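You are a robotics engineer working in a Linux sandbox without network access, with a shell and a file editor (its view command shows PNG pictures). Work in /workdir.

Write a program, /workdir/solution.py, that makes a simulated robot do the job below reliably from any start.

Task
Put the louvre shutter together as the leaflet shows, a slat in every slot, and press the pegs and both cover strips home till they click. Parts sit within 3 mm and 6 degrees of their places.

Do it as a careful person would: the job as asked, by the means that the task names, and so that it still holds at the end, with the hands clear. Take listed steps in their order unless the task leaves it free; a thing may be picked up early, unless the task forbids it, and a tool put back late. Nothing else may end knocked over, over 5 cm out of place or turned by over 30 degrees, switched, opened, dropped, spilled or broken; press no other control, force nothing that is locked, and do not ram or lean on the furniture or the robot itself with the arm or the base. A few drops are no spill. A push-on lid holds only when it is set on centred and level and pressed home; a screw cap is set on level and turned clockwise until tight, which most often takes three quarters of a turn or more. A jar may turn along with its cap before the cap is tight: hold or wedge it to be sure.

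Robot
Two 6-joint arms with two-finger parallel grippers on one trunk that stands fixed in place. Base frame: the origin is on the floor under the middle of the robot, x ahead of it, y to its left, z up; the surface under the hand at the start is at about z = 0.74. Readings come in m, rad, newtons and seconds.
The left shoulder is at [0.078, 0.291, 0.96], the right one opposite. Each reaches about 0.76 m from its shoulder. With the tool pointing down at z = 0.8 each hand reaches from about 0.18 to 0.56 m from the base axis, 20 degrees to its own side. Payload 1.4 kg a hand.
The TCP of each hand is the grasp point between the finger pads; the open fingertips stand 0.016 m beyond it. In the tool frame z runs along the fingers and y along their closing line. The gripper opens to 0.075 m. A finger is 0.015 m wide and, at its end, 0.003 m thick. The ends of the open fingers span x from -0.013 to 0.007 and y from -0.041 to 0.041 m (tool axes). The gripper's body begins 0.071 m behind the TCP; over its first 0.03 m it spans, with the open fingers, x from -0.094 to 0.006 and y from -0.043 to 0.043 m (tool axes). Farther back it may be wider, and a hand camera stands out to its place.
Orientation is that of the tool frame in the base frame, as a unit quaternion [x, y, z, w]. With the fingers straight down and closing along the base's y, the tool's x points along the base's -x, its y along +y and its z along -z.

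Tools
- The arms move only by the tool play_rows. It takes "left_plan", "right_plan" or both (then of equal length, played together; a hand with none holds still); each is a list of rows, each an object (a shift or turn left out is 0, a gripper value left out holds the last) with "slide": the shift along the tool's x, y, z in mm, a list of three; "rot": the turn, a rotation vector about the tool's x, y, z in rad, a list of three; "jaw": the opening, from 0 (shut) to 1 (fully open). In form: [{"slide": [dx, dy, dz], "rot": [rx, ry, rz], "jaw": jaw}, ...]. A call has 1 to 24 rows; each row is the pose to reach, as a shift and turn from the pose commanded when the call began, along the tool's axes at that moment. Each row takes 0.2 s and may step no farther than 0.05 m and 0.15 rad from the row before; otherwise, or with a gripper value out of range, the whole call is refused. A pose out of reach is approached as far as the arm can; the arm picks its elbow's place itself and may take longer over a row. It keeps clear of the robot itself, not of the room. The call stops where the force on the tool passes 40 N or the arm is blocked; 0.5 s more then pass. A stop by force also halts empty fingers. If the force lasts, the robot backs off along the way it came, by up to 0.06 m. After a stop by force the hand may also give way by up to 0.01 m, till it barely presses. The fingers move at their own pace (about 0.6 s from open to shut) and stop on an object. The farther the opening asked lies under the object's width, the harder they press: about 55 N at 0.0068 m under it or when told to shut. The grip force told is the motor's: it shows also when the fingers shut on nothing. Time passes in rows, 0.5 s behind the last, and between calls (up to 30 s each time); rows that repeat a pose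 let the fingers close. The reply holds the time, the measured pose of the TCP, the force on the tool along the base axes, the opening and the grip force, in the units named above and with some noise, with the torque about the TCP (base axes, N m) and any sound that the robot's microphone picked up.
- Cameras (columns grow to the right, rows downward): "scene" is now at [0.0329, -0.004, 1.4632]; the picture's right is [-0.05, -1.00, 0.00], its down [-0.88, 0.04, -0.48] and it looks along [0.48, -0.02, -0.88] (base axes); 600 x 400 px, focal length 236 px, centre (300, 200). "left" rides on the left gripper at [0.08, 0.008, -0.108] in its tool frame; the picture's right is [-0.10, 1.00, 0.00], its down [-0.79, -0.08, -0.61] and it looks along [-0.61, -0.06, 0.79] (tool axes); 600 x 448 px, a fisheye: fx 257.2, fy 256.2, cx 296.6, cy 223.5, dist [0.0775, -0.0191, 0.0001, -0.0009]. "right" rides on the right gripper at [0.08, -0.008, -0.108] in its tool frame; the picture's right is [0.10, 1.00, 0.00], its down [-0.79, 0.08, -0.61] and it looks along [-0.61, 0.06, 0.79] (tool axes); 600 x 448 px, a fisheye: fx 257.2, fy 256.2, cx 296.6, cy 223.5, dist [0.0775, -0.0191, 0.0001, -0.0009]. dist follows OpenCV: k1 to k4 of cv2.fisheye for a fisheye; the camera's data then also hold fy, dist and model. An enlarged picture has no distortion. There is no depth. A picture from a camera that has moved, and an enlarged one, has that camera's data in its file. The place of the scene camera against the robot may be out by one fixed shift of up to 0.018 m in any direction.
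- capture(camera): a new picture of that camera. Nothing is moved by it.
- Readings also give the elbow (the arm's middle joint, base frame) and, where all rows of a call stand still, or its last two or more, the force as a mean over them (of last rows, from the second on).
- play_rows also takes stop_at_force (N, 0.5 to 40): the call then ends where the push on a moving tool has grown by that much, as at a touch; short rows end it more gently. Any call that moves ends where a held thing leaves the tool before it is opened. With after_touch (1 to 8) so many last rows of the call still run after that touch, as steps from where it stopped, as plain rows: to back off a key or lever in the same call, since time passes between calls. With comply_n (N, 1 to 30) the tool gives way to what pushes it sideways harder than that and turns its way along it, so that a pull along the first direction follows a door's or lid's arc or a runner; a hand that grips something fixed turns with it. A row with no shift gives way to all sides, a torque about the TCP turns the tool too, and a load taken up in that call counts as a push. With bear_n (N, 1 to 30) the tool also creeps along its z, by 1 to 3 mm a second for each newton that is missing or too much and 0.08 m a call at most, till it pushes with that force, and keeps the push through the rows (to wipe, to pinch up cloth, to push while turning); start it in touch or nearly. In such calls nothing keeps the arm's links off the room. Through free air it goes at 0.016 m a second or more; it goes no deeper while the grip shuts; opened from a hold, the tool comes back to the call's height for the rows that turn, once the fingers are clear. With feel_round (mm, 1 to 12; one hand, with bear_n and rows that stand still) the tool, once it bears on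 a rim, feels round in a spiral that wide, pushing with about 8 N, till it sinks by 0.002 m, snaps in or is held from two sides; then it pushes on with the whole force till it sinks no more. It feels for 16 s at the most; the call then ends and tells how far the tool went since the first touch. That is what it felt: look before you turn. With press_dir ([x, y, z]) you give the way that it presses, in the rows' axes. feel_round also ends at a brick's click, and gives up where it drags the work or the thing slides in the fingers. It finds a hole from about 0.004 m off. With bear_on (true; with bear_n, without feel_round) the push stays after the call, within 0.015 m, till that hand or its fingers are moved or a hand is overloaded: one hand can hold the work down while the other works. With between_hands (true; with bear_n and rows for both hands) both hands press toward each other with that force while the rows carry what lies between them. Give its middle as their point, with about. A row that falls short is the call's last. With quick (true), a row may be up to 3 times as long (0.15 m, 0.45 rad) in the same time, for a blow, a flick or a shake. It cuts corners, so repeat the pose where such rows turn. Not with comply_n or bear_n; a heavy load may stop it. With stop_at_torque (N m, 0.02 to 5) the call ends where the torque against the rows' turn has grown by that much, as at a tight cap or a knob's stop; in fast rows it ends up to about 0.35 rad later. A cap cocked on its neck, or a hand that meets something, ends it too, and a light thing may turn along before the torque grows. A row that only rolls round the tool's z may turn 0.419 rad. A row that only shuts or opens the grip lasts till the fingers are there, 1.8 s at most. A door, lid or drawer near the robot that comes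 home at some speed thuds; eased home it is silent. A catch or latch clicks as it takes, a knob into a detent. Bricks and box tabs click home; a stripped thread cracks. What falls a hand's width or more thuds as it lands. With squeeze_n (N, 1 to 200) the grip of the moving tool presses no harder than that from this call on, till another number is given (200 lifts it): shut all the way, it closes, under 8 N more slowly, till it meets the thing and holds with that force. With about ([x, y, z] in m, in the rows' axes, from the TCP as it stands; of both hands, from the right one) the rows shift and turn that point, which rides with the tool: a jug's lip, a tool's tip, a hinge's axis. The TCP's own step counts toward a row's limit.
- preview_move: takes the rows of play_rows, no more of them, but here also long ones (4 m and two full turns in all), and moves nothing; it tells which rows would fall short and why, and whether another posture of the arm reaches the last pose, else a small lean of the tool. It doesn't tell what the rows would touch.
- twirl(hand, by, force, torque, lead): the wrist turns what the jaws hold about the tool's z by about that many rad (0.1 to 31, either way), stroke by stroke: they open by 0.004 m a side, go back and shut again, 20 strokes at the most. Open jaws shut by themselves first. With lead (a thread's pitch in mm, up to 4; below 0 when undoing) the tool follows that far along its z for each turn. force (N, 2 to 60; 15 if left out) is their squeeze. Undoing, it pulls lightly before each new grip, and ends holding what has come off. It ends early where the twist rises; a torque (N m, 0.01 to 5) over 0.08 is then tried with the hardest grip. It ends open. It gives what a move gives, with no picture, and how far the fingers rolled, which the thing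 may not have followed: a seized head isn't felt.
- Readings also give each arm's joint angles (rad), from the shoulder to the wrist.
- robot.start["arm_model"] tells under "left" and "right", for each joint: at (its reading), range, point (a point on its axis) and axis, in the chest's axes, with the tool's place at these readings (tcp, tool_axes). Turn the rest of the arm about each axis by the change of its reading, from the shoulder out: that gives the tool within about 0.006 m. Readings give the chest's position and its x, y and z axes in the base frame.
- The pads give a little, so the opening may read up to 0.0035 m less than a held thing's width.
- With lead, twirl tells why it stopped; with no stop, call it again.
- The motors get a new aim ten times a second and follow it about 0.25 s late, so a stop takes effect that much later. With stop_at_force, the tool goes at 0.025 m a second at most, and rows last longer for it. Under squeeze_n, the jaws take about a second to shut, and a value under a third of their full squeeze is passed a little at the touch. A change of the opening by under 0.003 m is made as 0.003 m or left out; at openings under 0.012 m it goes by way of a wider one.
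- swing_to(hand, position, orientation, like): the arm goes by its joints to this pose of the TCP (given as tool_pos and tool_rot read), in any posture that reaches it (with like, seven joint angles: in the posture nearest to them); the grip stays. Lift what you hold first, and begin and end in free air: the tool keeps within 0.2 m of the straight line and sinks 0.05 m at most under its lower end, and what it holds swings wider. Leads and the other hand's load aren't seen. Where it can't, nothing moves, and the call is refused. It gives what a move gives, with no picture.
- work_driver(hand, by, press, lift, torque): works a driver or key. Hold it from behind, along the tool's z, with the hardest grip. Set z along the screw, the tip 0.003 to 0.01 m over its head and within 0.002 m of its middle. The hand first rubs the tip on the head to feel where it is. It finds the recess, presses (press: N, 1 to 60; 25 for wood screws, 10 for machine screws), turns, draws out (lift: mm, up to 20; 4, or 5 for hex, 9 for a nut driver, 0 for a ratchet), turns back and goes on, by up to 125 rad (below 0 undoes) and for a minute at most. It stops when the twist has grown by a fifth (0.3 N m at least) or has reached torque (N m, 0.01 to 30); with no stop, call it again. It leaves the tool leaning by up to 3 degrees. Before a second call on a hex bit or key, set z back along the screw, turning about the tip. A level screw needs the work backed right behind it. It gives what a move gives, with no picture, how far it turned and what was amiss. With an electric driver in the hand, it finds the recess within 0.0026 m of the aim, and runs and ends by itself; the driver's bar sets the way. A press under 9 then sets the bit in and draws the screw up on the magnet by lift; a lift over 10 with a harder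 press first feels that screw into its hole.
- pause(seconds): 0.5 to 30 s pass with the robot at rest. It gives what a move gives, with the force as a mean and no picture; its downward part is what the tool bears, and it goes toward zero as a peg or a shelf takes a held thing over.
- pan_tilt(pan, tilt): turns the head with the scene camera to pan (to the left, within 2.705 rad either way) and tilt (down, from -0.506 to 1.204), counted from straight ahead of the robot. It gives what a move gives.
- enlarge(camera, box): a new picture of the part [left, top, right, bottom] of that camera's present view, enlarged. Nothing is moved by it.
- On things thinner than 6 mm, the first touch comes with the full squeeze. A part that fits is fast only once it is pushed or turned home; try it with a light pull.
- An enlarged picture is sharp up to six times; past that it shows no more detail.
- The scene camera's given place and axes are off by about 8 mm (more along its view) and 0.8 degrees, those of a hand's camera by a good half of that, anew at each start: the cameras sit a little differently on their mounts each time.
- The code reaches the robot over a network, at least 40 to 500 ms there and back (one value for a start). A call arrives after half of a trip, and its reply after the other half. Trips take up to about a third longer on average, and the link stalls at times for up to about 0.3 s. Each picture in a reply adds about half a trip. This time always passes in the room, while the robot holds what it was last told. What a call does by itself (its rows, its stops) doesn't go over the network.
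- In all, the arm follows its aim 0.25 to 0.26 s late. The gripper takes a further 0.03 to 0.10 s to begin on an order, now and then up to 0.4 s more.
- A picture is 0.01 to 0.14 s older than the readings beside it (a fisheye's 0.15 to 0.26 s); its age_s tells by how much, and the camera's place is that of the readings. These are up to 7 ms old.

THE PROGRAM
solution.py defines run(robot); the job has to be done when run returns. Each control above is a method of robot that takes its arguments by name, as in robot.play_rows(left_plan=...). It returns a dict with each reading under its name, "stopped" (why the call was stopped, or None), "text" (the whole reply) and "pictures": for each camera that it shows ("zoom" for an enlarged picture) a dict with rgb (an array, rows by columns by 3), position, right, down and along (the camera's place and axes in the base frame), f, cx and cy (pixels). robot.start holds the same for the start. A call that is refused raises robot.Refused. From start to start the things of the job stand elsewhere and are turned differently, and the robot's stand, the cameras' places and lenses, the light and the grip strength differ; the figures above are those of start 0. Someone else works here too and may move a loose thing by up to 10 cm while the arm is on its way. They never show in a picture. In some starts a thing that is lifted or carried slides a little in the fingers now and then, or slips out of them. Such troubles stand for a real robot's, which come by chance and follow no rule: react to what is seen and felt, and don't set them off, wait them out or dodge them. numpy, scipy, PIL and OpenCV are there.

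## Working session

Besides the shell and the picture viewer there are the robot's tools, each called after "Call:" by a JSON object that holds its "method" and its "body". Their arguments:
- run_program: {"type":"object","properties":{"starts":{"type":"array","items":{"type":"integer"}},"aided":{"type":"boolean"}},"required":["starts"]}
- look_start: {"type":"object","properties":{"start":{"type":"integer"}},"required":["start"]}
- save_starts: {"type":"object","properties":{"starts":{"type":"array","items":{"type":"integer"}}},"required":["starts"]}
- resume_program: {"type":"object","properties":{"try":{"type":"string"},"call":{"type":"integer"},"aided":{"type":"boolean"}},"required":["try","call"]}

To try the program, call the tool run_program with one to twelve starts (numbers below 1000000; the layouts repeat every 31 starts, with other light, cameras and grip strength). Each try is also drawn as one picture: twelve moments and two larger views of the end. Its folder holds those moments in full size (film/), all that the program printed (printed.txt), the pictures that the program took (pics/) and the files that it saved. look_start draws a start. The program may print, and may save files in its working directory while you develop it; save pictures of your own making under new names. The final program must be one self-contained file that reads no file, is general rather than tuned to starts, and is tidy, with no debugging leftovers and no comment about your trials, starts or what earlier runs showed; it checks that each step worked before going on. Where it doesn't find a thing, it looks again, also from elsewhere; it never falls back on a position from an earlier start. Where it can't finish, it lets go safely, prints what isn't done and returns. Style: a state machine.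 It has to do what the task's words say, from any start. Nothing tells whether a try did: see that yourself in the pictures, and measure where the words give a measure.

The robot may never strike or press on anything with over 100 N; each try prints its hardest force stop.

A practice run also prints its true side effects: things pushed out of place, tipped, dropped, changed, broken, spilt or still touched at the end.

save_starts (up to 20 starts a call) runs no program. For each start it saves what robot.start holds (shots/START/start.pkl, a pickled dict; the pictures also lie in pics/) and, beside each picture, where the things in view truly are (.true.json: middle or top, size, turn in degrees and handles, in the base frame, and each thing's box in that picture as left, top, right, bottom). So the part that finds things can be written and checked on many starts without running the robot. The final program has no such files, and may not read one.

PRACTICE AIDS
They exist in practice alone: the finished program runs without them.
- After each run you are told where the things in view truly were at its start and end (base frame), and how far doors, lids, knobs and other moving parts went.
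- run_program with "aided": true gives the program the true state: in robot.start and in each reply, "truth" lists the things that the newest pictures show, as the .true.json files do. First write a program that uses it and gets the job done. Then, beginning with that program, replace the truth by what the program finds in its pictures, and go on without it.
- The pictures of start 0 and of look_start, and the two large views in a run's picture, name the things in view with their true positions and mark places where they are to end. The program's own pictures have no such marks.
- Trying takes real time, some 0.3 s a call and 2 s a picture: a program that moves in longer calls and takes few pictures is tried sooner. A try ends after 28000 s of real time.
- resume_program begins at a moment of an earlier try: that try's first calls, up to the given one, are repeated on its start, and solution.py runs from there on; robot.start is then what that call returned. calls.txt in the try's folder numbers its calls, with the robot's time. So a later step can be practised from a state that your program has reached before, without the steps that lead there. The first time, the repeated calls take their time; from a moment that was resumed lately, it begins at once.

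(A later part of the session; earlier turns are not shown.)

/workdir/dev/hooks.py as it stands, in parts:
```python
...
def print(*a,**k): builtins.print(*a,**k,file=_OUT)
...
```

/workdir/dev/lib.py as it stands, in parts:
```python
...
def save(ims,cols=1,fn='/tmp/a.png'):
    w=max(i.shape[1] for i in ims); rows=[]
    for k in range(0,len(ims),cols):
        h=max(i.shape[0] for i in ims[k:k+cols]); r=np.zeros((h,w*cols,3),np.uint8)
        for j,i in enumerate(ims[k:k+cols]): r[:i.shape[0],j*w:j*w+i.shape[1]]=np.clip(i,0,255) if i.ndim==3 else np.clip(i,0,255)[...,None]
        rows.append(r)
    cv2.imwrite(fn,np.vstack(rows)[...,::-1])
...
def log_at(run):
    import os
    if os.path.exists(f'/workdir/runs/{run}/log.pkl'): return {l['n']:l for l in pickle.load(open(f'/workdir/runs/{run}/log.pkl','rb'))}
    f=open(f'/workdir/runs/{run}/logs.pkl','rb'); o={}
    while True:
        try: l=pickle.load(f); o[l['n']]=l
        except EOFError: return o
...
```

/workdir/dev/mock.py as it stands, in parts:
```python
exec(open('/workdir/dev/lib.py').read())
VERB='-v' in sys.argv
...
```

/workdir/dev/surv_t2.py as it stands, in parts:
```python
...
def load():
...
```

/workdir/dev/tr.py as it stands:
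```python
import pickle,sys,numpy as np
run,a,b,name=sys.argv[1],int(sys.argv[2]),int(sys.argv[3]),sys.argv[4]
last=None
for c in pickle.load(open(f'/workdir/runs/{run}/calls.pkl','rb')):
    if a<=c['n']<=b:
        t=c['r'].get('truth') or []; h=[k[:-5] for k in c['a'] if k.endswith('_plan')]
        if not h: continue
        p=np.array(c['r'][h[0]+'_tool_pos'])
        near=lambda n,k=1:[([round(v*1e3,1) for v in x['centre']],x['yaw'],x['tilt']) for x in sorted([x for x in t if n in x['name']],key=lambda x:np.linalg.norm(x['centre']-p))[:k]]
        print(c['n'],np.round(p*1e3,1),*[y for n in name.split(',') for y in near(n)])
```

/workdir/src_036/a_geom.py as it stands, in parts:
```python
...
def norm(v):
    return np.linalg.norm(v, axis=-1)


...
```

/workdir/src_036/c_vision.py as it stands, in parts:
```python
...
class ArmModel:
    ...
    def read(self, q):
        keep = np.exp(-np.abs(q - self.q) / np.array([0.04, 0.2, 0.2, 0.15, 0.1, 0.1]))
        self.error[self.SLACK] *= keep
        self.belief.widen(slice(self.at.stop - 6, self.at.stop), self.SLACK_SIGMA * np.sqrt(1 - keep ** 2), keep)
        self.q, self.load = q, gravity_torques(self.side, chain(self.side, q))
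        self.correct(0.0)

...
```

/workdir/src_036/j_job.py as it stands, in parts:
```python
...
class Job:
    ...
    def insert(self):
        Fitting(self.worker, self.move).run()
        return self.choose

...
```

```bash
cd /workdir; cat > /tmp/dr.py <<'E'
import pickle,numpy as np,glob,re,sys
sys.path.insert(0,'dev')
def logs(run):
    import os
    if os.path.exists(f'runs/{run}/log.pkl'): return pickle.load(open(f'runs/{run}/log.pkl','rb'))
for run in sorted(glob.glob('runs/029_*')+glob.glob('runs/03*_*')):
    txt=open(run+'/out.txt').read()
    ns=[int(x) for x in re.findall(r'\[(\d+)\] STOP[^\n]*left the tool',txt)]+[int(x) for x in re.findall(r'(\d+) FORCED DROP',txt)]
    if not ns: continue
    try: C=pickle.load(open(run+'/calls.pkl','rb'))
    except Exception as e: print(run,'no calls'); continue
    for n in ns:
        i=next(k for k,c in enumerate(C) if c['n']>=n); c=C[i]; h=[k[:-5] for k in c['a'] if k.endswith('_plan')][0]; p=np.array(c['r'][h+'_tool_pos'])
        name=re.findall(r'=== (\d+) .*? seat \d+ \w+ (\w+)',txt); name=[b for a,b in name if int(a)<n][-1]
        out=[]
        for c2 in C[i+1:i+14]:
            t=[x for x in c2['r'].get('truth') or [] if name in x['name'] and 'rack' not in x['name'] and 'holder' not in x['name']]
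            if t:
                x=min(t,key=lambda x:np.linalg.norm((np.array(x['centre'])-p)[:2])); s=(tuple(round(v*1e3) for v in x['centre']),x['yaw'],x['tilt'])
                if s not in out: out.append(s)
        print(run[5:],n,name,'tool',np.round(p*1e3),out[:3])
E
python3 /tmp/dr.py
```

```text
029_start0 342 peg tool [ 345. -354.  818.] [((345, -352, 766), 95.0, 4), ((244, -160, 764), -121.0, 1), ((344, -352, 766), 96.0, 4)]
029_start0 540 slat tool [383. 179. 862.] [((391, 225, 780), 1.0, 0), ((394, 226, 780), 1.0, 1), ((394, 225, 804), 1.0, 1)]
029_start6 716 strip tool [397. 107. 917.] []
032_start0 546 stile tool [ 392. -384.  855.] [((376, -426, 756), 6.0, 0), ((376, -427, 756), 6.0, 0), ((374, -426, 780), 6.0, 1)]
032_start6 120 stile tool [ 373. -388.  864.] [((450, -404, 756), -11.0, 0), ((447, -403, 779), -11.0, 1), ((314, -90, 756), 100.0, 0)]
033_start10 57 rail tool [ 378. -171.  878.] [((362, -222, 756), 0.0, 0), ((362, -222, 756), 1.0, 0), ((362, -223, 784), 1.0, 0)]
034_start13 605 slat tool [372.  83. 856.] [((375, 96, 743), -113.0, 90)]
034_start16 672 strip tool [480. 352. 810.] []
034_start17 41 rail tool [390.  -5. 825.] [((431, -39, 756), 73.0, 0), ((432, -38, 756), 72.0, 0), ((431, -36, 780), 72.0, 0)]
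034_start6 732 strip tool [339. 417. 800.] []
035_start13 36 rail tool [ 365. -362.  805.] [((385, -360, 756), 90.0, 0)]
035_start4 27 stile tool [ 486. -248.  869.] [((497, -155, 756), -4.0, 0), ((497, -158, 756), -4.0, 0), ((497, -159, 782), -4.0, 0)]
035_start4 468 rail tool [ 533. -314.  790.] [((563, -315, 756), 90.0, 0), ((564, -315, 756), 91.0, 0), ((561, -315, 782), 91.0, 0)]
035_start4 795 rail tool [ 527. -316.  820.] [((550, -313, 756), 96.0, 0), ((550, -315, 756), 97.0, 0), ((548, -315, 781), 97.0, 0)]
035_start4 852 rail tool [ 527. -314.  817.] [((554, -316, 756), 92.0, 0), ((555, -317, 756), 92.0, 0), ((554, -317, 780), 92.0, 0)]
036_start1 331 slat tool [435.  18. 884.] [((408, 25, 768), 87.0, 122), ((408, 25, 767), 86.0, 121), ((408, 25, 767), 86.0, 120)]
036_start11 262 peg tool [ 477. -191.  923.] [((479, -190, 792), 67.0, 0), ((469, 85, 764), 121.0, 1)]
036_start18 43 rail tool [435.  96. 788.] [((448, 89, 756), 88.0, 0), ((449, 90, 756), 87.0, 0), ((453, 92, 782), 87.0, 0)]
036_start18 139 stile tool [ 398. -306.  855.] [((469, -107, 756), 126.0, 0)]
036_start2 26 rail tool [ 352. -279.  852.] [((345, -241, 758), -178.0, 90)]
036_start5 90 rail tool [ 503. -194.  802.] [((524, -196, 756), -82.0, 0), ((525, -196, 756), -82.0, 0), ((524, -196, 781), -82.0, 0)]
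036_start5 440 slat tool [481. 212. 875.] [((485, 215, 787), -173.0, 96), ((485, 216, 786), -173.0, 96), ((484, 215, 787), -138.0, 90)]
```

```bash
cd /workdir; sed -n '/=== 254/,/=== 349/p' runs/036_start11/out.txt | grep -v "slide" | cut -c1-260; echo; sed -n '/=== 131/,/=== 172/p' runs/036_start11/out.txt | tail -22 | cut -c1-200
```

```text
=== 254 t=506.8 wall=1089 seat 7 right peg insert 1.1 roll 0 taken [-0.5 -0.2 28.5] lean [0. 0.]
256 r look peg holder:0.71/173/1.3 peg:0.94/77/0.4
258 r look peg:0.83/74/1.3
259 r at grasp [-2.6  0.3  0.6  5.9 -2.4  1.2] F [-0.1 -0.2  0.1] w 20.5
262 FORCED DROP peg [ 478.6 -201.6  897.6]
[263] SOUND thud
Setback: forced drop
DROP peg [ 479.  -201.4  897.6]
FALLEN peg False [(0.81, 0, [489.0, -208.0, 777.0], [1.0, 0.0, 0.0]), (0.79, 0, [513.0, 181.0, 744.0], [1.0, 0.0, 0.0]), (0.77, 0, [479.0, 178.0, 744.0], [1.0, 0.0, 0.0]), (0.71, 0, [459.0, 211.0, 769.0], [-1.0, 0.0, 0.0]), (0.59, 0, [413.0, 194.0, 796.0], [-0
265 SURVEY 33 s; missing ['peg'] wider0.94>0.95 stile:0.94/415/0.8 stile:0.97/388/0.3 rail:0.98/114/0.1 rail:0.97/85/0.1 peg holder:0.95/188/1.3 slat:0.88/176/0.1 slat:0.91/176/0.1 slat:0.89/176/0.2 slat:0.88/176/0.1 slat:0.89/176/0.2 slat:0.88/173/0.2 slat:0.
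274 SEARCH [ 489.1 -208.   777. ]
FALLEN peg True [(0.58, 0, [379.0, -194.0, 744.0], [1.0, 0.0, 0.0]), (0.52, 'stile', [526.0, -197.0, 764.0], [0.0, -0.0, 1.0]), (0.49, 0, [334.0, -202.0, 744.0], [1.0, 0.0, 0.0]), (0.35, 0, [408.0, -202.0, 773.0], [1.0, 0.0, 0.0]), (0.14, 0, [475.0, -201.0, 77
   missing ['peg'] astray []
281 SEARCH [512.7 181.  744. ]
FALLEN peg True [(0.71, 0, [584.0, 177.0, 789.0], [1.0, 0.0, 0.0]), (0.69, 0, [437.0, 162.0, 789.0], [1.0, 0.0, 0.0]), (0.63, 0, [577.0, 203.0, 796.0], [-0.9, 0.0, 0.4]), (0.58, 0, [434.0, 190.0, 789.0], [1.0, 0.0, 0.0]), (0.51, 0, [461.0, 168.0, 778.0], [1.0,
   missing [] astray [('peg', array([580. , 178.5, 795. ]), array([ 1.  ,  0.03, -0.02]))]
=== 289 t=573.5 wall=1240 seat 7 right peg insert 2.7 roll 0 taken [ 9.4  7.8 23. ] lean [-0.45 -0.37]
293 r look wider0.42>0.52 peg:0.42/122/9.8
Setback: the peg is not where it was expected
FALLEN peg False [(0.81, 0, [489.0, -208.0, 777.0], [1.0, 0.0, 0.0]), (0.8, 0, [513.0, 181.0, 744.0], [1.0, 0.0, 0.0]), (0.77, 0, [479.0, 178.0, 744.0], [1.0, 0.0, 0.0]), (0.72, 0, [459.0, 211.0, 769.0], [-1.0, 0.0, 0.0]), (0.59, 0, [413.0, 194.0, 797.0], [-0.
295 SURVEY 35 s; missing ['peg'] wider0.97>0.97 stile:0.96/416/0.8 stile:0.97/388/0.2 rail:0.98/114/0.0 rail:0.97/83/0.1 peg holder:0.94/188/0.1 slat:0.86/176/0.3 slat:0.90/176/0.1 slat:0.89/176/0.2 slat:0.87/176/0.1 slat:0.88/176/0.1 slat:0.87/173/0.2 slat:0.
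304 SEARCH [ 489.1 -208.   777. ]
FALLEN peg True [(0.52, 'stile', [526.0, -197.0, 764.0], [0.0, -0.0, 1.0]), (0.44, 0, [378.0, -192.0, 744.0], [1.0, 0.0, 0.0]), (0.34, 0, [476.0, -209.0, 744.0], [-1.0, 0.0, 0.0]), (0.33, 0, [505.0, -168.0, 776.0], [1.0, 0.0, 0.0]), (0.24, 0, [321.0, -199.0, 7
   missing ['peg'] astray [('peg', array([ 526.4, -197.2,  763.5]), array([ 0., -0.,  1.]))]
311 SEARCH [512.7 181.  744. ]
FALLEN peg True [(0.71, 0, [411.0, 156.0, 789.0], [1.0, 0.0, 0.0]), (0.65, 0, [489.0, 167.0, 789.0], [1.0, 0.0, 0.0]), (0.62, 0, [412.0, 188.0, 797.0], [-0.9, 0.0, 0.4]), (0.57, 0, [438.0, 191.0, 796.0], [0.9, 0.0, 0.4]), (0.45, 0, [453.0, 179.0, 744.0], [1.0,
   missing [] astray [('peg', array([414.7, 160.6, 796.2]), array([ 1.  ,  0.04, -0.03]))]
=== 319 t=658.3 wall=1395 seat 7 right peg insert 2.0 roll 0 taken [11.5  4.2 23. ] lean [-0.55 -0.2 ]
323 r look wider0.29>0.36 peg:0.29/122/7.1
Setback: the peg is not where it was expected
FALLEN peg False [(0.81, 0, [488.0, -208.0, 777.0], [1.0, 0.0, 0.0]), (0.75, 0, [479.0, 178.0, 744.0], [1.0, 0.0, 0.0]), (0.71, 0, [459.0, 211.0, 769.0], [-1.0, 0.0, 0.0]), (0.61, 0, [415.0, 161.0, 796.0], [1.0, 0.0, -0.0]), (0.6, 0, [413.0, 194.0, 797.0], [-0
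325 SURVEY 40 s; missing ['peg'] wider0.97>0.97 stile:0.96/415/1.2 stile:0.97/388/0.2 rail:0.98/114/0.0 rail:0.97/83/0.1 peg holder:0.93/188/0.2 slat:0.86/176/0.3 slat:0.90/176/0.1 slat:0.89/176/0.1 slat:0.87/176/0.1 slat:0.88/176/0.1 slat:0.87/173/0.1 slat:0.
334 SEARCH [ 488.1 -208.2  777. ]
FALLEN peg True [(0.52, 'stile', [526.0, -197.0, 764.0], [0.0, -0.0, 1.0]), (0.2, 0, [395.0, -186.0, 784.0], [0.9, 0.0, 0.4]), (0.19, 0, [476.0, -209.0, 744.0], [-1.0, 0.0, 0.0]), (0.07, 'peg holder', [309.0, -204.0, 766.0], [-0.0, -0.0, 1.0]), (0.07, 'peg hol
   missing ['peg'] astray [('peg', array([ 526.3, -197.4,  763.5]), array([ 0., -0.,  1.]))]
341 SEARCH [478.6 178.1 744. ]
FALLEN peg True [(0.67, 0, [404.0, 159.0, 789.0], [1.0, 0.0, 0.0]), (0.56, 0, [483.0, 193.0, 796.0], [0.9, 0.0, 0.4]), (0.49, 0, [612.0, 194.0, 744.0], [1.0, 0.0, 0.0]), (0.48, 0, [590.0, 222.0, 769.0], [-1.0, 0.0, 0.0]), (0.45, 0, [426.0, 193.0, 784.0], [1.0,
   missing [] astray [('peg', array([404.3, 162.3, 790.4]), array([ 1.  ,  0.01, -0.09]))]
=== 349 t=739.9 wall=1557 seat 7 right peg insert 2.1 roll 0 taken [11.5  4.2 23. ] lean [-0.55 -0.2 ]

143 r look stile:0.88/300/3.0 wider0.31>0.33 rail:0.31/40/0.2 rail:0.93/164/0.2
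146 r braced [ 0.5 -1.5 -1.6  3.1  2.2 -2.1] F [-1.4  0.  23.6] w 0.0
149 l look stile:0.93/259/0.1 stile:0.79/246/1.1 wider0.44>0.53 rail:0.44/59/0.4 rail:0.71/22/0.3
150 r look stile:0.95/186/2.1 stile:0.88/268/0.7 rail:0.00/0/0.0 rail:0.94/90/0.4
150 l ready [-1.7 -0.   0.9 -0.8  0.   0.4] F [ 2.1 -1.4 -1.7] w 35.7
152 l look stile:0.93/259/0.1 stile:0.78/246/0.3 wider0.54>0.59 rail:0.54/63/0.1 rail:0.67/24/0.3
153 r look stile:0.95/190/0.5 stile:0.90/268/0.3 rail:0.00/0/0.0 rail:0.97/90/0.1
153 l ready [-0.5  0.   0.3 -0.9  0.   0.5] F [ 2.1 -0.7 -1.8] w 35.7
154 l slide 0.8 1 18.4 [ 0.  -0.4  0.8 -0.6 -0.  -1.1] F [ 2.5 -0.7 -0.3] w 35.7
155 l look stile:0.90/254/0.1 stile:0.78/255/0.4 wider0.53>0.45 rail:0.53/51/0.7 rail:0.68/27/0.1
156 r look stile:0.94/190/0.4 stile:0.90/268/0.4 rail:0.00/0/0.0 rail:0.96/80/0.1
157 l slide 0.8 1 3.6 [-0.5 -0.2  1.  -0.5 -0.  -0.9] F [ 2.1 -1.   0.1] w 35.7
[158] SHORT ['rm can: row 2 (row 2: the arm would meet the other arm; short by 0.005 m and 0.0 rad)']
Setback: the left hand was stopped on its way
[160] SHORT ['arm can: row 1 (row 1: the arm would meet the other arm; short by 0.013 m and 0.035 rad)']
[161] SHORT ['arm can: row 1 (row 1: the arm would meet the other arm; short by 0.015 m and 0.035 rad)']
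Setback: the right hand was stopped on its way
[165] STOP stopped in row 4 (left hand): the arm was blocked (hand on something outside); the commanded pose is now the measured one
Setback: the left hand was stopped on its way
167 SURVEY 13 s; missing [] wider0.75>0.79 stile:0.95/423/0.6 stile:0.95/406/2.7 rail:0.97/116/1.0 rail:0.99/85/0.3 peg holder:0.96/188/0.1 slat:0.86/176/0.5 slat:0.92/176/0.3 slat:0.89/176/0.3 slat:0
   inspect stile 0.8 1.1 0 0 0
=== 172 t=353.5 wall=823 seat 4 right peg insert 0.9 roll 0 taken [-0.5 -0.2 28.5] lean [0. 0.]
```

```bash
cd /workdir; sed -n '/=== 432/,/=== 454/p' runs/036_start5/out.txt | cut -c1-260; sed -n '/=== 588/,$p' runs/036_start5/out.txt | grep -v "slide" | cut -c1-260
```

```text
=== 432 t=744.3 wall=1720 seat 12 left slat insert 1.3 roll 0.0 taken [-0.5  0.  21. ] lean [0. 0.]
434 l look slat:0.94/104/2.0 slat:0.90/122/0.3 slat:0.86/161/0.6
436 l look slat:0.65/161/0.6
437 l at grasp [-0.   0.6 -0.8 -5.7 -3.1 -4.5] F [ 1.2  0.1 -0.4] w 19.8
440 FORCED DROP slat [465.5 215.1 851.9]
Setback: forced drop
DROP slat [465.  213.9 852.5]
FALLEN slat False [(0.77, 0, [481.0, 220.0, 790.0], [0.2, -0.9, 0.4]), (0.77, 0, [474.0, 214.0, 791.0], [0.2, -0.9, 0.4]), (0.55, 0, [351.0, -106.0, 778.0], [0.0, 1.0, 0.0]), (0.5, 0, [340.0, -5.0, 797.0], [-0.2, -0.9, 0.4]), (0.29, 0, [347.0, 66.0, 777.0], [0
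443 SURVEY 78 s; missing ['slat'] wider0.95>0.96 stile:0.97/379/0.8 stile:0.95/330/0.4 rail:0.99/113/0.1 rail:0.97/113/0.2 peg holder:0.88/188/0.0 slat:0.66/176/0.9 slat:0.68/176/0.5 slat:0.89/173/0.2 slat:0.69/176/0.4 strip:0.95/176/0.2 strip:0.89/141/0.2
452 SEARCH [480.7 220.4 790. ]
FALLEN slat True [(0.74, 0, [476.0, 218.0, 794.0], [0.0, -0.9, 0.4]), (0.68, 0, [481.0, 220.0, 790.0], [0.2, -0.9, 0.4]), (0.57, 0, [432.0, 238.0, 808.0], [0.2, -0.6, 0.7]), (0.5, 0, [504.0, 227.0, 799.0], [0.0, -0.6, 0.8]), (0.41, 0, [391.0, 135.0, 787.0], [0
   missing [] astray [('slat', array([469.2, 217.7, 787.9]), array([ 0.27, -0.95,  0.14]))]
=== 454 t=799.5 wall=1886 seat 12 left slat insert 2.4 roll 0.1 taken [-0.5  1.6 20.9] lean [-0.  -0.1]
=== 588 t=1008.6 wall=2411 seat 15 left slat insert 3.4 roll 0.0 taken [ 29.6 -16.4   0. ] lean [-0.48  0.88]
590 l look wider0.08>0.20 slat:0.08/139/3.2
Setback: the slat is not where it was expected
FALLEN slat False [(0.77, 0, [505.0, 227.0, 768.0], [0.0, 1.0, 0.0]), (0.76, 0, [511.0, 222.0, 768.0], [0.0, 1.0, 0.0]), (0.39, 0, [391.0, 9.0, 789.0], [0.0, 0.0, 1.0]), (0.37, 0, [396.0, -40.0, 782.0], [0.0, 0.9, 0.4]), (0.36, 0, [396.0, -15.0, 782.0], [0.0, 
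591 SURVEY 65 s; missing ['slat'] wider0.96>0.96 stile:0.98/352/0.7 stile:0.94/295/0.2 rail:0.99/113/0.1 rail:0.98/113/0.1 peg holder:0.89/186/0.1 slat:0.69/176/1.2 strip:0.94/176/0.2 strip:0.88/143/0.2
600 SEARCH [505.  227.1 768. ]
FALLEN slat True [(0.43, 0, [470.0, 136.0, 788.0], [0.0, 0.0, 1.0]), (0.35, 0, [511.0, 231.0, 768.0], [0.0, 1.0, 0.0]), (0.35, 0, [505.0, 227.0, 768.0], [0.0, 1.0, 0.0]), (0.27, 0, [509.0, 222.0, 783.0], [0.2, 0.9, 0.4]), (0.25, 0, [398.0, 175.0, 795.0], [0.0,
   missing ['slat'] astray [('slat', array([469.9, 135.6, 788. ]), array([0., 0., 1.]))]
602 SEARCH [510.7 221.8 768. ]
FALLEN slat True [(0.54, 0, [465.0, 174.0, 802.0], [0.2, 0.6, 0.7]), (0.38, 0, [507.0, 215.0, 768.0], [0.0, 1.0, 0.0]), (0.37, 0, [511.0, 234.0, 774.0], [0.0, -0.9, 0.4]), (0.27, 0, [432.0, 201.0, 794.0], [0.0, -0.9, 0.4]), (0.22, 0, [467.0, 124.0, 787.0], [0.
   missing ['slat'] astray [('slat', array([465.4, 174.3, 802. ]), array([0.24, 0.63, 0.74]))]
604 SEARCH [469.1 217.9 788. ]
FALLEN slat True [(0.76, 0, [509.0, 219.0, 774.0], [0.0, 0.9, 0.4]), (0.72, 0, [504.0, 224.0, 774.0], [0.0, 0.9, 0.4]), (0.52, 0, [429.0, 113.0, 787.0], [0.0, 0.6, 0.8]), (0.4, 0, [465.0, 174.0, 802.0], [0.2, 0.6, 0.7]), (0.22, 0, [541.0, 215.0, 743.0], [0.0, 
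   missing [] astray [('slat', array([512.8, 222.7, 769.9]), array([-0.11,  0.96,  0.26]))]
=== 607 t=1119.5 wall=2652 seat 15 left slat insert 3.8 roll 0.0 taken [-29.6  16.4  -0. ] lean [ 0.48 -0.88]
609 l look slat:0.68/136/3.4
611 l look slat:0.64/152/1.4
612 l at grasp [  5.5   5.2   5.1 -16.8  13.1   7.9] F [-1.4  0.3 -0.4] w 41.9
614 l look wider0.45>0.73 slat:0.73/152/1.6
615 l at grasp [  2.5   5.1   3.1 -14.1  11.4   2.8] F [-0.8  1.1  0.1] w 41.9
617 l look wider0.46>0.76 slat:0.76/152/2.1
618 l at grasp [  5.    5.3   1.8 -25.3  14.1   5.2] F [-1.4  0.4  0.2] w 41.9
Setback: the fingers do not get round the slat
FALLEN slat False [(0.75, 0, [511.0, 226.0, 767.0], [-0.1, 1.0, 0.2]), (0.75, 0, [506.0, 230.0, 768.0], [0.0, 1.0, 0.0]), (0.74, 0, [511.0, 226.0, 768.0], [0.0, 1.0, 0.0]), (0.37, 0, [393.0, -40.0, 787.0], [-0.2, -0.9, 0.4]), (0.36, 0, [396.0, -15.0, 782.0], [
621 SURVEY 64 s; missing ['slat'] wider0.96>0.97 stile:0.98/352/0.1 stile:0.95/296/0.2 rail:0.99/113/0.1 rail:0.98/113/0.1 peg holder:0.89/186/0.1 slat:0.69/176/0.3 strip:0.95/176/0.4 strip:0.91/141/0.1
630 SEARCH [511.1 226.3 767.1]
FALLEN slat True [(0.56, 0, [518.0, 236.0, 790.0], [0.2, 0.9, 0.4]), (0.46, 0, [514.0, 241.0, 794.0], [0.2, 0.6, 0.7]), (0.4, 0, [511.0, 226.0, 767.0], [-0.1, 1.0, 0.2]), (0.26, 0, [398.0, 174.0, 743.0], [0.0, 1.0, 0.0]), (0.2, 0, [529.0, 217.0, 779.0], [0.0, 
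   missing ['slat'] astray [('slat', array([518.2, 235.8, 790. ]), array([0.24, 0.89, 0.4 ]))]
632 SEARCH [505.6 229.6 768. ]
FALLEN slat True [(0.63, 0, [509.0, 227.0, 783.0], [0.2, 1.0, 0.0]), (0.33, 0, [504.0, 230.0, 774.0], [0.0, -0.9, 0.4]), (0.3, 0, [400.0, 174.0, 743.0], [0.0, 1.0, 0.0]), (0.26, 0, [518.0, 236.0, 790.0], [0.2, 0.9, 0.4]), (0.24, 0, [473.0, 143.0, 787.0], [0.0,
   missing [] astray [('slat', array([509.6, 226.2, 781.5]), array([0.22, 0.97, 0.06]))]
=== 634 t=1233.0 wall=2866 seat 15 left slat insert 3.5 roll 0.0 taken [-29.6  16.4  -0. ] lean [ 0.48 -0.88]
637 l look slat:0.65/146/15.0
639 l look slat:0.80/149/2.3
640 l at grasp [  4.7   5.4   2.2 -14.9   9.8   4.4] F [0.  1.  0.2] w 41.9
642 l look wider0.56>0.80 slat:0.80/149/8.7
643 l at grasp [  5.2   3.9   2.8 -15.1  15.8   5.2] F [-1.8  0.   1.2] w 41.9
645 l look slat:0.70/136/1.7
646 l at grasp [  5.1   5.6   0.9 -14.1  16.5   2.5] F [-2.3  0.9  2. ] w 41.9
Setback: the fingers do not get round the slat
FALLEN slat False [(0.77, 0, [506.0, 233.0, 768.0], [0.0, 1.0, 0.0]), (0.77, 0, [518.0, 234.0, 762.0], [-0.1, 1.0, 0.2]), (0.76, 0, [512.0, 228.0, 768.0], [0.0, 1.0, 0.0]), (0.37, 0, [393.0, -40.0, 787.0], [-0.2, -0.9, 0.4]), (0.35, 0, [394.0, -15.0, 786.0], [
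649 SURVEY 63 s; missing ['slat'] wider0.96>0.97 stile:0.98/352/0.1 stile:0.95/296/0.2 rail:0.99/113/0.1 rail:0.98/113/0.1 peg holder:0.89/187/0.0 slat:0.71/176/0.1 strip:0.95/176/0.2 strip:0.89/145/0.3
658 SEARCH [505.7 233.2 768. ]
FALLEN slat True [(0.59, 0, [506.0, 239.0, 790.0], [0.2, 0.9, 0.4]), (0.37, 0, [506.0, 227.0, 774.0], [0.0, 0.9, 0.4]), (0.28, 0, [436.0, 226.0, 779.0], [0.0, 0.6, 0.8]), (0.27, 0, [450.0, 123.0, 786.0], [0.0, -0.6, 0.8]), (0.26, 0, [506.0, 233.0, 768.0], [0.0
   missing ['slat'] astray [('slat', array([505.8, 238.7, 790. ]), array([0.24, 0.89, 0.4 ]))]
660 SEARCH [518.3 233.7 762.3]
FALLEN slat True [(0.59, 0, [460.0, 126.0, 775.0], [0.0, 1.0, 0.0]), (0.54, 0, [522.0, 239.0, 783.0], [0.2, -0.9, 0.4]), (0.37, 0, [382.0, 228.0, 794.0], [0.0, 0.6, 0.8]), (0.35, 0, [519.0, 247.0, 790.0], [0.2, -0.9, 0.4]), (0.22, 0, [395.0, 172.0, 743.0], [0.
   missing ['slat'] astray [('slat', array([460.2, 125.5, 775. ]), array([0., 1., 0.]))]
662 SEARCH [511.8 228.  768. ]
FALLEN slat True [(0.46, 0, [516.0, 233.0, 774.0], [0.0, 0.9, 0.4]), (0.44, 0, [512.0, 239.0, 774.0], [0.0, 0.9, 0.4]), (0.36, 0, [426.0, 226.0, 743.0], [0.0, 1.0, 0.0]), (0.27, 0, [473.0, 122.0, 786.0], [0.0, 0.6, 0.8]), (0.22, 0, [395.0, 182.0, 743.0], [0.0,
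   missing ['slat'] astray [('slat', array([516. , 233.3, 774. ]), array([0.  , 0.91, 0.41]))]
664 SEARCH [518.3 233.7 762.3]
FALLEN slat True [(0.43, 0, [516.0, 233.0, 774.0], [0.0, 0.9, 0.4]), (0.43, 0, [514.0, 241.0, 774.0], [0.0, 0.9, 0.4]), (0.42, 0, [517.0, 233.0, 768.0], [0.0, 1.0, 0.0]), (0.27, 0, [477.0, 122.0, 786.0], [0.0, 0.6, 0.8]), (0.24, 0, [397.0, 172.0, 743.0], [0.0,
   missing ['slat'] astray [('slat', array([516. , 233.3, 774. ]), array([0.  , 0.91, 0.41]))]
666 SEARCH [400. -80. 806.]
FALLEN slat True [(0.81, 0, [516.0, 233.0, 774.0], [0.0, 0.9, 0.4]), (0.74, 0, [491.0, 22.0, 791.0], [-0.2, 1.0, 0.0]), (0.71, 0, [493.0, -46.0, 792.0], [0.2, 1.0, 0.0]), (0.61, 0, [423.0, -87.0, 743.0], [0.0, 1.0, 0.0]), (0.52, 0, [367.0, -118.0, 776.0], [0.0
   missing [] astray [('slat', array([513.4, 232.6, 761.8]), array([-0.08,  0.98,  0.19]))]
=== 670 t=1455.4 wall=3289 seat 15 left slat insert 1.1 roll 0.0 taken [ 0.5  0.  21. ] lean [0. 0.]
674 l look slat:0.75/97/1.1
676 l look wider0.58>0.49 slat:0.58/150/0.7
677 l at grasp [ 0.1 -1.6  0.1 -1.2 -0.8 -1.5] F [-0.7 -0.2  0.7] w 20.1
681 l look held wider0.74>0.72 slat:0.74/115/1.6 stile:0.95/230/0.8 stile:0.86/275/0.2 rail:0.98/80/0.1 rail:0.93/112/0.1
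683 l look slat:0.72/96/0.2 stile:0.95/230/0.8 stile:0.90/209/0.4 rail:0.98/81/0.1 rail:0.88/109/0.1
683 l ready [ 0.5 -0.8 -0.   0.3 -0.6 -0. ] F [ 0.2  0.2 -0.1] w 5.0
686 l look slat:0.66/97/0.2 stile:0.95/236/0.5 stile:0.90/195/0.2 rail:0.98/81/0.1 rail:0.94/108/0.1
689 l look held wider0.68>0.68 slat:0.68/111/0.3 stile:0.95/216/0.4 stile:0.87/274/0.1 rail:0.97/81/0.2 rail:0.94/112/0.1
691 l look slat:0.69/100/0.1 stile:0.94/235/0.4 stile:0.89/210/0.3 rail:0.98/81/0.0 rail:0.89/107/0.1
691 l ready [-0.4  0.9 -0.   0.2 -0.2 -0. ] F [1.2 0.2 0.8] w 5.0
695 l look slat:0.64/98/0.2 stile:0.95/235/0.8 stile:0.91/193/0.7 rail:0.97/82/0.1 rail:0.94/107/0.1
698 l look held wider0.69>0.69 slat:0.69/112/0.2 stile:0.94/227/1.0 stile:0.86/270/0.7 rail:0.98/81/0.0 rail:0.96/111/0.1
699 l look SCENE slat:0.85/91/2.9 stile:0.94/97/0.4 stile:0.94/162/0.2 rail:0.00/0/0.0 rail:0.98/51/0.1
701 l look slat:0.65/97/0.2 stile:0.94/236/0.4 stile:0.89/210/0.2 rail:0.97/81/0.2 rail:0.89/107/0.1
701 l ready [-1.  -0.6  0.   0.  -0.2  0. ] F [-0.1  0.8  0.2] w 5.0
709 l look stile:0.95/236/0.5 stile:0.91/180/0.3 rail:0.96/82/0.2 rail:0.91/103/0.2 wider0.51>0.53 slat:0.51/126/0.6
   seated slat 0.3 [ 0.3  0.6  1.1  5.9 -9.5 14.9]
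END [1, 1, 1, 1, 1, 1, 1, 1, 1, 1, 1, 1, 1, 1, 1, 0, 0, 0, 0]
wall calls/pics [2038.  642.] cpu 618
```

```bash
cd /workdir; cat dev/sl4.py | head -40; python3 dev/sl4.py 036 2>&1 | cut -c1-200 | awk 'NR<=400' | grep -c .; python3 dev/sl4.py 036 2>&1 | cut -c1-170 | grep -i "start10\|^10 " | head -40
```

```text
import re,sys,glob,numpy as np
for run in sorted(glob.glob(f'/workdir/runs/{sys.argv[1]}_start*'),key=lambda r:int(r.split('start')[-1])):
    txt=open(run+'/out.txt').read().split('\n=== ')
    out=[]
    for b in txt:
        h=b.split('\n')[0]
        if ' slat insert' not in h: continue
        att=[]; ready=None; first=True
        for l in b.split('\n'):
            m=re.search(r'ready \[([^\]]*)\]',l)
            if m: ready=np.array(m[1].split(),float); first=True
            m=re.search(r'slide \S+ \d (\S+) \[([^\]]*)\]',l)
            if m:
                d=np.array(m[2].split(),float)
                if first: att.append([ready,d,float(m[1])]); first=False
                att[-1][2]=float(m[1])
        s=re.search(r'seated slat (\S+)',b)
        out.append(f"{h.split()[4]}{h.split()[5][0]}:"+' '.join(f"({a[0][0]:.0f},{a[0][1]:.0f}>{a[1][0]:.0f},{a[1][1]:.0f})" for a in att)+(f"={float(s[1]):.0f}" if s else '=X'))
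    if out: print(run.split('_')[-1],' '.join(out))
7
start10 8l:(-1,-0>-2,-3) (0,0>-2,-4) (1,1>-1,-4) (-1,-0>-1,-3) (0,-1>-2,-4) (0,-0>-1,-2) (0,-1>-2,-4)=X 8l:(0,2>0,-2)=2 9l:(-0,1>-2,-2)=2 10l:(-1,0>-1,-3)=2 11l:(-0,1>-1,
```

```bash
cd /workdir; for r in 035 036; do python3 dev/sl4.py $r 2>&1 | python3 -c "
import sys,re
for l in sys.stdin:
    p=re.findall(r'(\d+)([lr]):([^=]*)=(\S+)',l); print(l.split()[0],' '.join(f'{a}:{c.count(\"(\")}'+('X' if d=='X' else '') for a,b,c,d in p))"; done; cat dev/sl3.py; sed -n '/=== 309/,/=== 412/p' runs/036_start10/out.txt | cut -c1-170 | head -48
```

```text
start0 8:1 9:1 10:2 11:1 12:2 13:1 14:1 15:2 16:2
start3 8:1 9:2 10:1 11:3 12:2 13:1 14:1 15:1 16:3
start9 8:1 9:2 10:1 11:1 12:2 13:1 14:1 15:1 16:1
start12 8:1 9:1 10:2 11:1 12:1 13:1 14:1 15:2 16:1
start13 8:1 9:2 10:1 11:2 12:2 13:1 14:1 15:1 16:1
start14 8:1 9:3 10:6 11:1 12:1 13:4 14:1 15:1 16:1
start15 8:1 9:3 10:1 11:7X 11:6 12:1 13:1 14:1 15:1 16:2
start16 8:1 9:2 10:2 11:1 12:1 13:1 14:1 15:1 16:1
start18 8:4 9:7X 9:1 10:1 11:4 12:1 13:2 14:1 15:1 16:1
start0 8:3 9:1 10:1 11:1 12:1 13:6 14:1 15:3 16:1
start1 8:1 9:1 10:0X 10:0X 10:0X 10:1 11:3 12:4 13:3 14:1 15:1
start4 8:1 9:2 10:1 11:1 12:1 13:1 14:3 15:1 16:1
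start5 8:1 9:0X 9:1 10:1 11:3 12:0X 12:5 13:4 14:1 15:0X 15:0X 15:0X 15:3
start6 8:4 9:3 10:4 11:1 12:4 13:6 14:1 15:1 16:1
start10 8:7X 8:1 9:1 10:1 11:3 12:3 13:4 14:5 15:3 16:7X 16:3
start17 8:2 9:1 10:1 11:1 12:4 13:1 14:3 15:5 16:1
import pickle,sys,numpy as np
np.set_printoptions(precision=1,suppress=True,linewidth=200)
run,a,b=sys.argv[1],int(sys.argv[2]),int(sys.argv[3])
for c in pickle.load(open(f'/workdir/runs/{run}/calls.pkl','rb')):
    if a<=c['n']<=b:
        t=c['r'].get('truth') or []
        S=[x for x in t if x['name']=='slotted stile']; R=[x for x in t if x['name']=='tenoned rail']
        if len(S)<2: continue
        s=np.array([x['centre'] for x in S]); mid=s.mean(0)
        if len(R)==2: u=np.subtract(R[1]['centre'],R[0]['centre']); u/=np.linalg.norm(u)
        else: continue
        v=np.cross([0,0,1],u); M=np.array([u,v,[0,0,1]])
        L=[x for x in t if x['name']=='louvre slat' and x['centre'][2]>.7595 and np.linalg.norm(np.subtract(x['centre'],mid))<.13]
        print(c['n'],'mid',mid[:2]*1e3,'yaw',round(np.degrees(np.arctan2(u[1],u[0])),1),[x['yaw'] for x in S+R],'d',M[:2]@(s[1]-s[0])*1e3,[(M@(x['centre']-mid)*1e3,x['yaw'],x['tilt']) for x in L])
=== 309 t=556.4 wall=1224 seat 8 left slat insert 2.1 roll -0.1 taken [ 0.5  1.6 20.9] lean [ 0.  -0.1]
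312 l look slat:0.87/176/2.4 slat:0.96/103/0.3 slat:0.85/167/0.6
314 l look slat:0.86/164/0.4
315 l at grasp [-0.6 -1.4 -1.6  4.5 -1.4 -3.6] F [ 1.7 -0.1  1.2] w 19.8
319 l look held slat:0.84/57/2.2 stile:0.94/289/1.6 stile:0.85/157/0.5 rail:0.78/45/0.1 wider0.59>0.80 rail:0.80/56/1.8
321 l look slat:0.77/80/0.3 stile:0.97/161/2.5 stile:0.87/173/0.5 rail:0.00/0/0.0 rail:0.98/79/0.2
321 l ready [-1.4 -0.4  0.   0.2 -0.6 -0. ] F [-1.7  1.1  0.2] w 5.0
322 l slide 0.0 1 38.5 [-1.8 -3.   1.1  0.  -5.9 -0.1] F [-1.4  1.7  1.3] w 5.0
323 l slide 0.0 1 35.2 [ -4.9  -6.3   1.5  11.5 -11.6   4.2] F [-2.7  2.5  3.2] w 5.0
324 l look slat:0.77/66/0.2 stile:0.97/132/2.3 stile:0.86/142/1.8 rail:0.00/0/0.0 rail:0.98/75/0.1
327 l look held wider0.72>0.63 slat:0.72/64/0.2 stile:0.94/299/0.6 stile:0.88/137/0.5 rail:0.67/45/0.1 rail:0.61/56/0.1
329 l look slat:0.76/54/0.2 stile:0.97/165/1.5 stile:0.87/170/0.4 rail:0.00/0/0.0 rail:0.98/80/0.1
329 l ready [-0.7  2.5  0.   0.4 -0.2 -0. ] F [-1.4  0.6  0. ] w 5.0
331 l look slat:0.77/55/0.2 stile:0.87/165/1.3 stile:0.85/172/0.4 rail:0.00/0/0.0 rail:0.99/80/0.2
331 l ready [ 0.1  0.5  0.   0.   0.2 -0. ] F [-1.4  1.3 -0.7] w 5.0
332 l slide 0.0 1 38.2 [-1.7 -3.8  0.6  9.2  0.  -0.2] F [ 1.5 -0.1  0.3] w 5.0
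333 l slide 0.0 1 35.1 [-5.2 -5.8  1.5 16.2 -5.7  6.3] F [-1.7  2.2  2.8] w 5.0
334 l look slat:0.75/64/0.3 stile:0.98/129/1.1 stile:0.86/144/1.2 rail:0.00/0/0.0 rail:0.98/76/0.0
337 l look held wider0.73>0.70 slat:0.73/63/0.5 stile:0.94/304/0.4 stile:0.88/126/0.2 rail:0.77/50/0.0 rail:0.64/54/0.1
338 l look SCENE slat:0.85/53/3.3 stile:0.94/202/0.7 stile:0.97/90/0.4 rail:0.00/0/0.0 rail:0.98/113/0.2
340 l look slat:0.74/55/0.0 stile:0.96/165/1.7 stile:0.86/156/0.4 rail:0.00/0/0.0 rail:0.98/79/0.1
340 l ready [ 0.7  1.3 -0.   1.   0.1 -0. ] F [-1.3  1.9  0. ] w 5.0
341 l slide 0.0 1 38.1 [-0.6 -3.5  1.2  5.9  0.1 -5.9] F [-1.6  1.   1.8] w 5.0
342 l slide 0.0 1 35.3 [-1.9 -5.1  1.4 13.  -1.1 -9.7] F [-2.1  4.1  4.1] w 5.0
343 l look slat:0.66/54/0.0 stile:0.96/155/1.1 stile:0.86/132/0.6 rail:0.00/0/0.0 rail:0.98/75/0.0
346 l look held slat:0.79/61/2.7 stile:0.94/306/1.0 stile:0.89/132/0.1 rail:0.66/52/0.0 rail:0.69/55/0.1
347 l look SCENE slat:0.93/47/1.9 stile:0.94/202/0.5 stile:0.97/90/0.3 rail:0.00/0/0.0 rail:0.98/113/0.1
349 l look slat:0.73/55/0.1 stile:0.96/168/1.6 stile:0.85/163/0.3 rail:0.00/0/0.0 rail:0.99/80/0.0
349 l ready [-0.5  2.3  0.   1.3  0.5 -0. ] F [-0.7 -0.3  0.7] w 5.0
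351 l look slat:0.71/56/0.1 stile:0.92/167/1.3 stile:0.87/167/0.4 rail:0.00/0/0.0 rail:0.98/79/0.2
351 l ready [-0.4 -2.2  0.   0.7 -0.1 -0. ] F [-0.7  0.9  0.6] w 5.0
353 l look slat:0.74/56/0.1 stile:0.95/167/0.8 stile:0.88/166/0.3 rail:0.00/0/0.0 rail:0.98/80/0.0
353 l ready [-1.3 -0.4  0.   0.4 -0.6 -0. ] F [-0.4  1.1  0.9] w 5.0
354 l slide 0.0 1 40.5 [-1.2 -3.4  1.5  8.7 -0.9 -0.1] F [-1.5  1.   1.1] w 5.0
355 l slide 0.0 1 35.7 [-1.8 -7.4  1.3 22.5  0.2 -7. ] F [-1.6  1.2  2.5] w 5.0
356 l look slat:0.67/54/0.1 stile:0.97/155/0.9 stile:0.86/133/0.1 rail:0.00/0/0.0 rail:0.94/102/0.1
359 l look held slat:0.78/56/2.4 stile:0.94/309/2.1 stile:0.90/112/0.1 rail:0.68/56/0.1 rail:0.82/51/0.1
360 l look SCENE slat:0.82/56/2.3 stile:0.92/198/1.3 stile:0.97/94/0.6 rail:0.00/0/0.0 rail:0.99/113/0.1
362 l look slat:0.69/57/0.1 stile:0.94/166/1.6 stile:0.85/163/0.3 rail:0.00/0/0.0 rail:0.98/80/0.1
362 l ready [ 1.3  4.  -0.   1.3  0.4 -0. ] F [-0.9  1.8  0.2] w 5.0
364 l look slat:0.71/59/0.1 stile:0.90/165/1.5 stile:0.88/173/0.4 rail:0.00/0/0.0 rail:0.98/80/0.1
364 l ready [ 0.  -0.6 -0.   0.8  0.3 -0. ] F [-0.5  0.6 -0.4] w 5.0
365 l slide 0.0 1 37.8 [-1.6 -3.6  1.6  0.2 -1.6 -0. ] F [-1.1  0.2  1. ] w 5.0
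366 l slide 0.0 1 35.8 [ -4.2  -5.1   2.3  12.5 -11.5   5.3] F [-1.5  2.4  2.4] w 5.0
367 l look slat:0.71/60/0.1 stile:0.97/130/1.5 stile:0.86/144/0.4 rail:0.00/0/0.0 rail:0.98/77/0.0
370 l look held slat:0.79/56/0.7 stile:0.95/304/0.8 stile:0.90/124/0.2 rail:0.72/52/0.0 rail:0.76/54/0.2
371 l look SCENE slat:0.83/56/2.6 stile:0.93/200/0.5 stile:0.97/89/0.1 rail:0.00/0/0.0 rail:0.99/113/0.0
373 l look slat:0.75/53/0.1 stile:0.96/169/1.4 stile:0.85/158/0.3 rail:0.00/0/0.0 rail:0.98/80/0.1
```

```bash
cd /workdir; cat > dev/pic.py <<'E'
exec(open('/workdir/dev/lib.py').read())
ims=[]
for a in sys.argv[1:]:
    run,n=a.split(':'); L=log_at(run); n=min(k for k in L if k>=int(n)); im=np.array(L[n]['pic']['rgb']).copy(); cv2.putText(im,f'{run}:{n}',(4,14),0,.5,(255,255,255)); ims.append(im)
save(ims,min(3,len(ims)))
E
python3 dev/pic.py 036_start5:453 036_start5:601 036_start5:611 036_start1:344 036_start1:351 036_start1:389; python3 dev/tr.py 036_start5 606 620 "louvre slat" | cut -c1-120;  python3 dev/tr.py 036_start1 346 392 "louvre slat" | cut -c1-120
```

```text
606 [487.8 216.4 885.8] ([528.0, 222.0, 765.0], -82.0, 99)
608 [495.1 201.9 832.3] ([528.0, 222.0, 765.0], -82.0, 99)
610 [504.1 200.  804.7] ([528.0, 222.0, 765.0], -82.0, 99)
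612 [503.3 203.8 782. ] ([529.0, 223.0, 765.0], -82.0, 99)
613 [504.5 199.9 805.1] ([528.0, 223.0, 765.0], -82.0, 99)
615 [503.  207.  785.1] ([528.0, 224.0, 765.0], -82.0, 99)
616 [502.7 200.8 808.2] ([528.0, 224.0, 765.0], -82.0, 99)
618 [499.8 208.1 785.1] ([529.0, 225.0, 764.0], -82.0, 100)
619 [499.3 206.5 785.2] ([529.0, 225.0, 764.0], -82.0, 100)
620 [498.8 200.4 805.7] ([529.0, 225.0, 764.0], -82.0, 100)
346 [ 191.4  300.6 1000.6] ([318.0, 196.0, 768.0], -3.0, 0)
347 [436.3 -63.  876.1] ([408.0, 25.0, 768.0], 87.0, 122)
348 [404.3  28.9 840.4] ([408.0, 25.0, 768.0], 87.0, 122)
350 [400.8  30.  798.2] ([408.0, 25.0, 768.0], 87.0, 122)
352 [409.8  36.7 793.8] ([408.0, 25.0, 767.0], 86.0, 121)
353 [401.1  28.8 797. ] ([408.0, 25.0, 767.0], 86.0, 121)
355 [410.3  36.7 793.8] ([408.0, 25.0, 767.0], 86.0, 120)
356 [402.3  29.2 798. ] ([408.0, 25.0, 767.0], 86.0, 120)
358 [410.8  37.8 793.4] ([408.0, 25.0, 766.0], 86.0, 118)
359 [411.   39.4 795.6] ([408.0, 25.0, 766.0], 86.0, 118)
360 [401.9  32.3 796.1] ([408.0, 25.0, 766.0], 86.0, 119)
361 [ 180.5 -425.3  991.4] ([398.0, -180.0, 757.0], -90.0, 41)
362 [ 130.1 -409.4 1000.1] ([398.0, -180.0, 757.0], -90.0, 41)
372 [397.7  26.6 899.6] ([408.0, 25.0, 766.0], 86.0, 119)
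374 [ 189.8  301.  1000.1] ([318.0, 196.0, 768.0], -3.0, 0)
375 [429.  -64.  889.9] ([408.0, 25.0, 766.0], 86.0, 119)
376 [398.1  27.  857.4] ([408.0, 25.0, 766.0], 86.0, 119)
378 [ 176.3 -421.8 1002.8] ([398.0, -180.0, 757.0], -90.0, 41)
379 [ 130.1 -409.3 1000.4] ([398.0, -180.0, 757.0], -90.0, 41)
389 [397.6  27.4 898.5] ([408.0, 25.0, 766.0], 86.0, 119)
391 [468.4 184.6 834.9] ([483.0, 188.0, 768.0], -3.0, 0)
392 [474.7 188.7 832.9] ([483.0, 188.0, 768.0], -3.0, 0)
```

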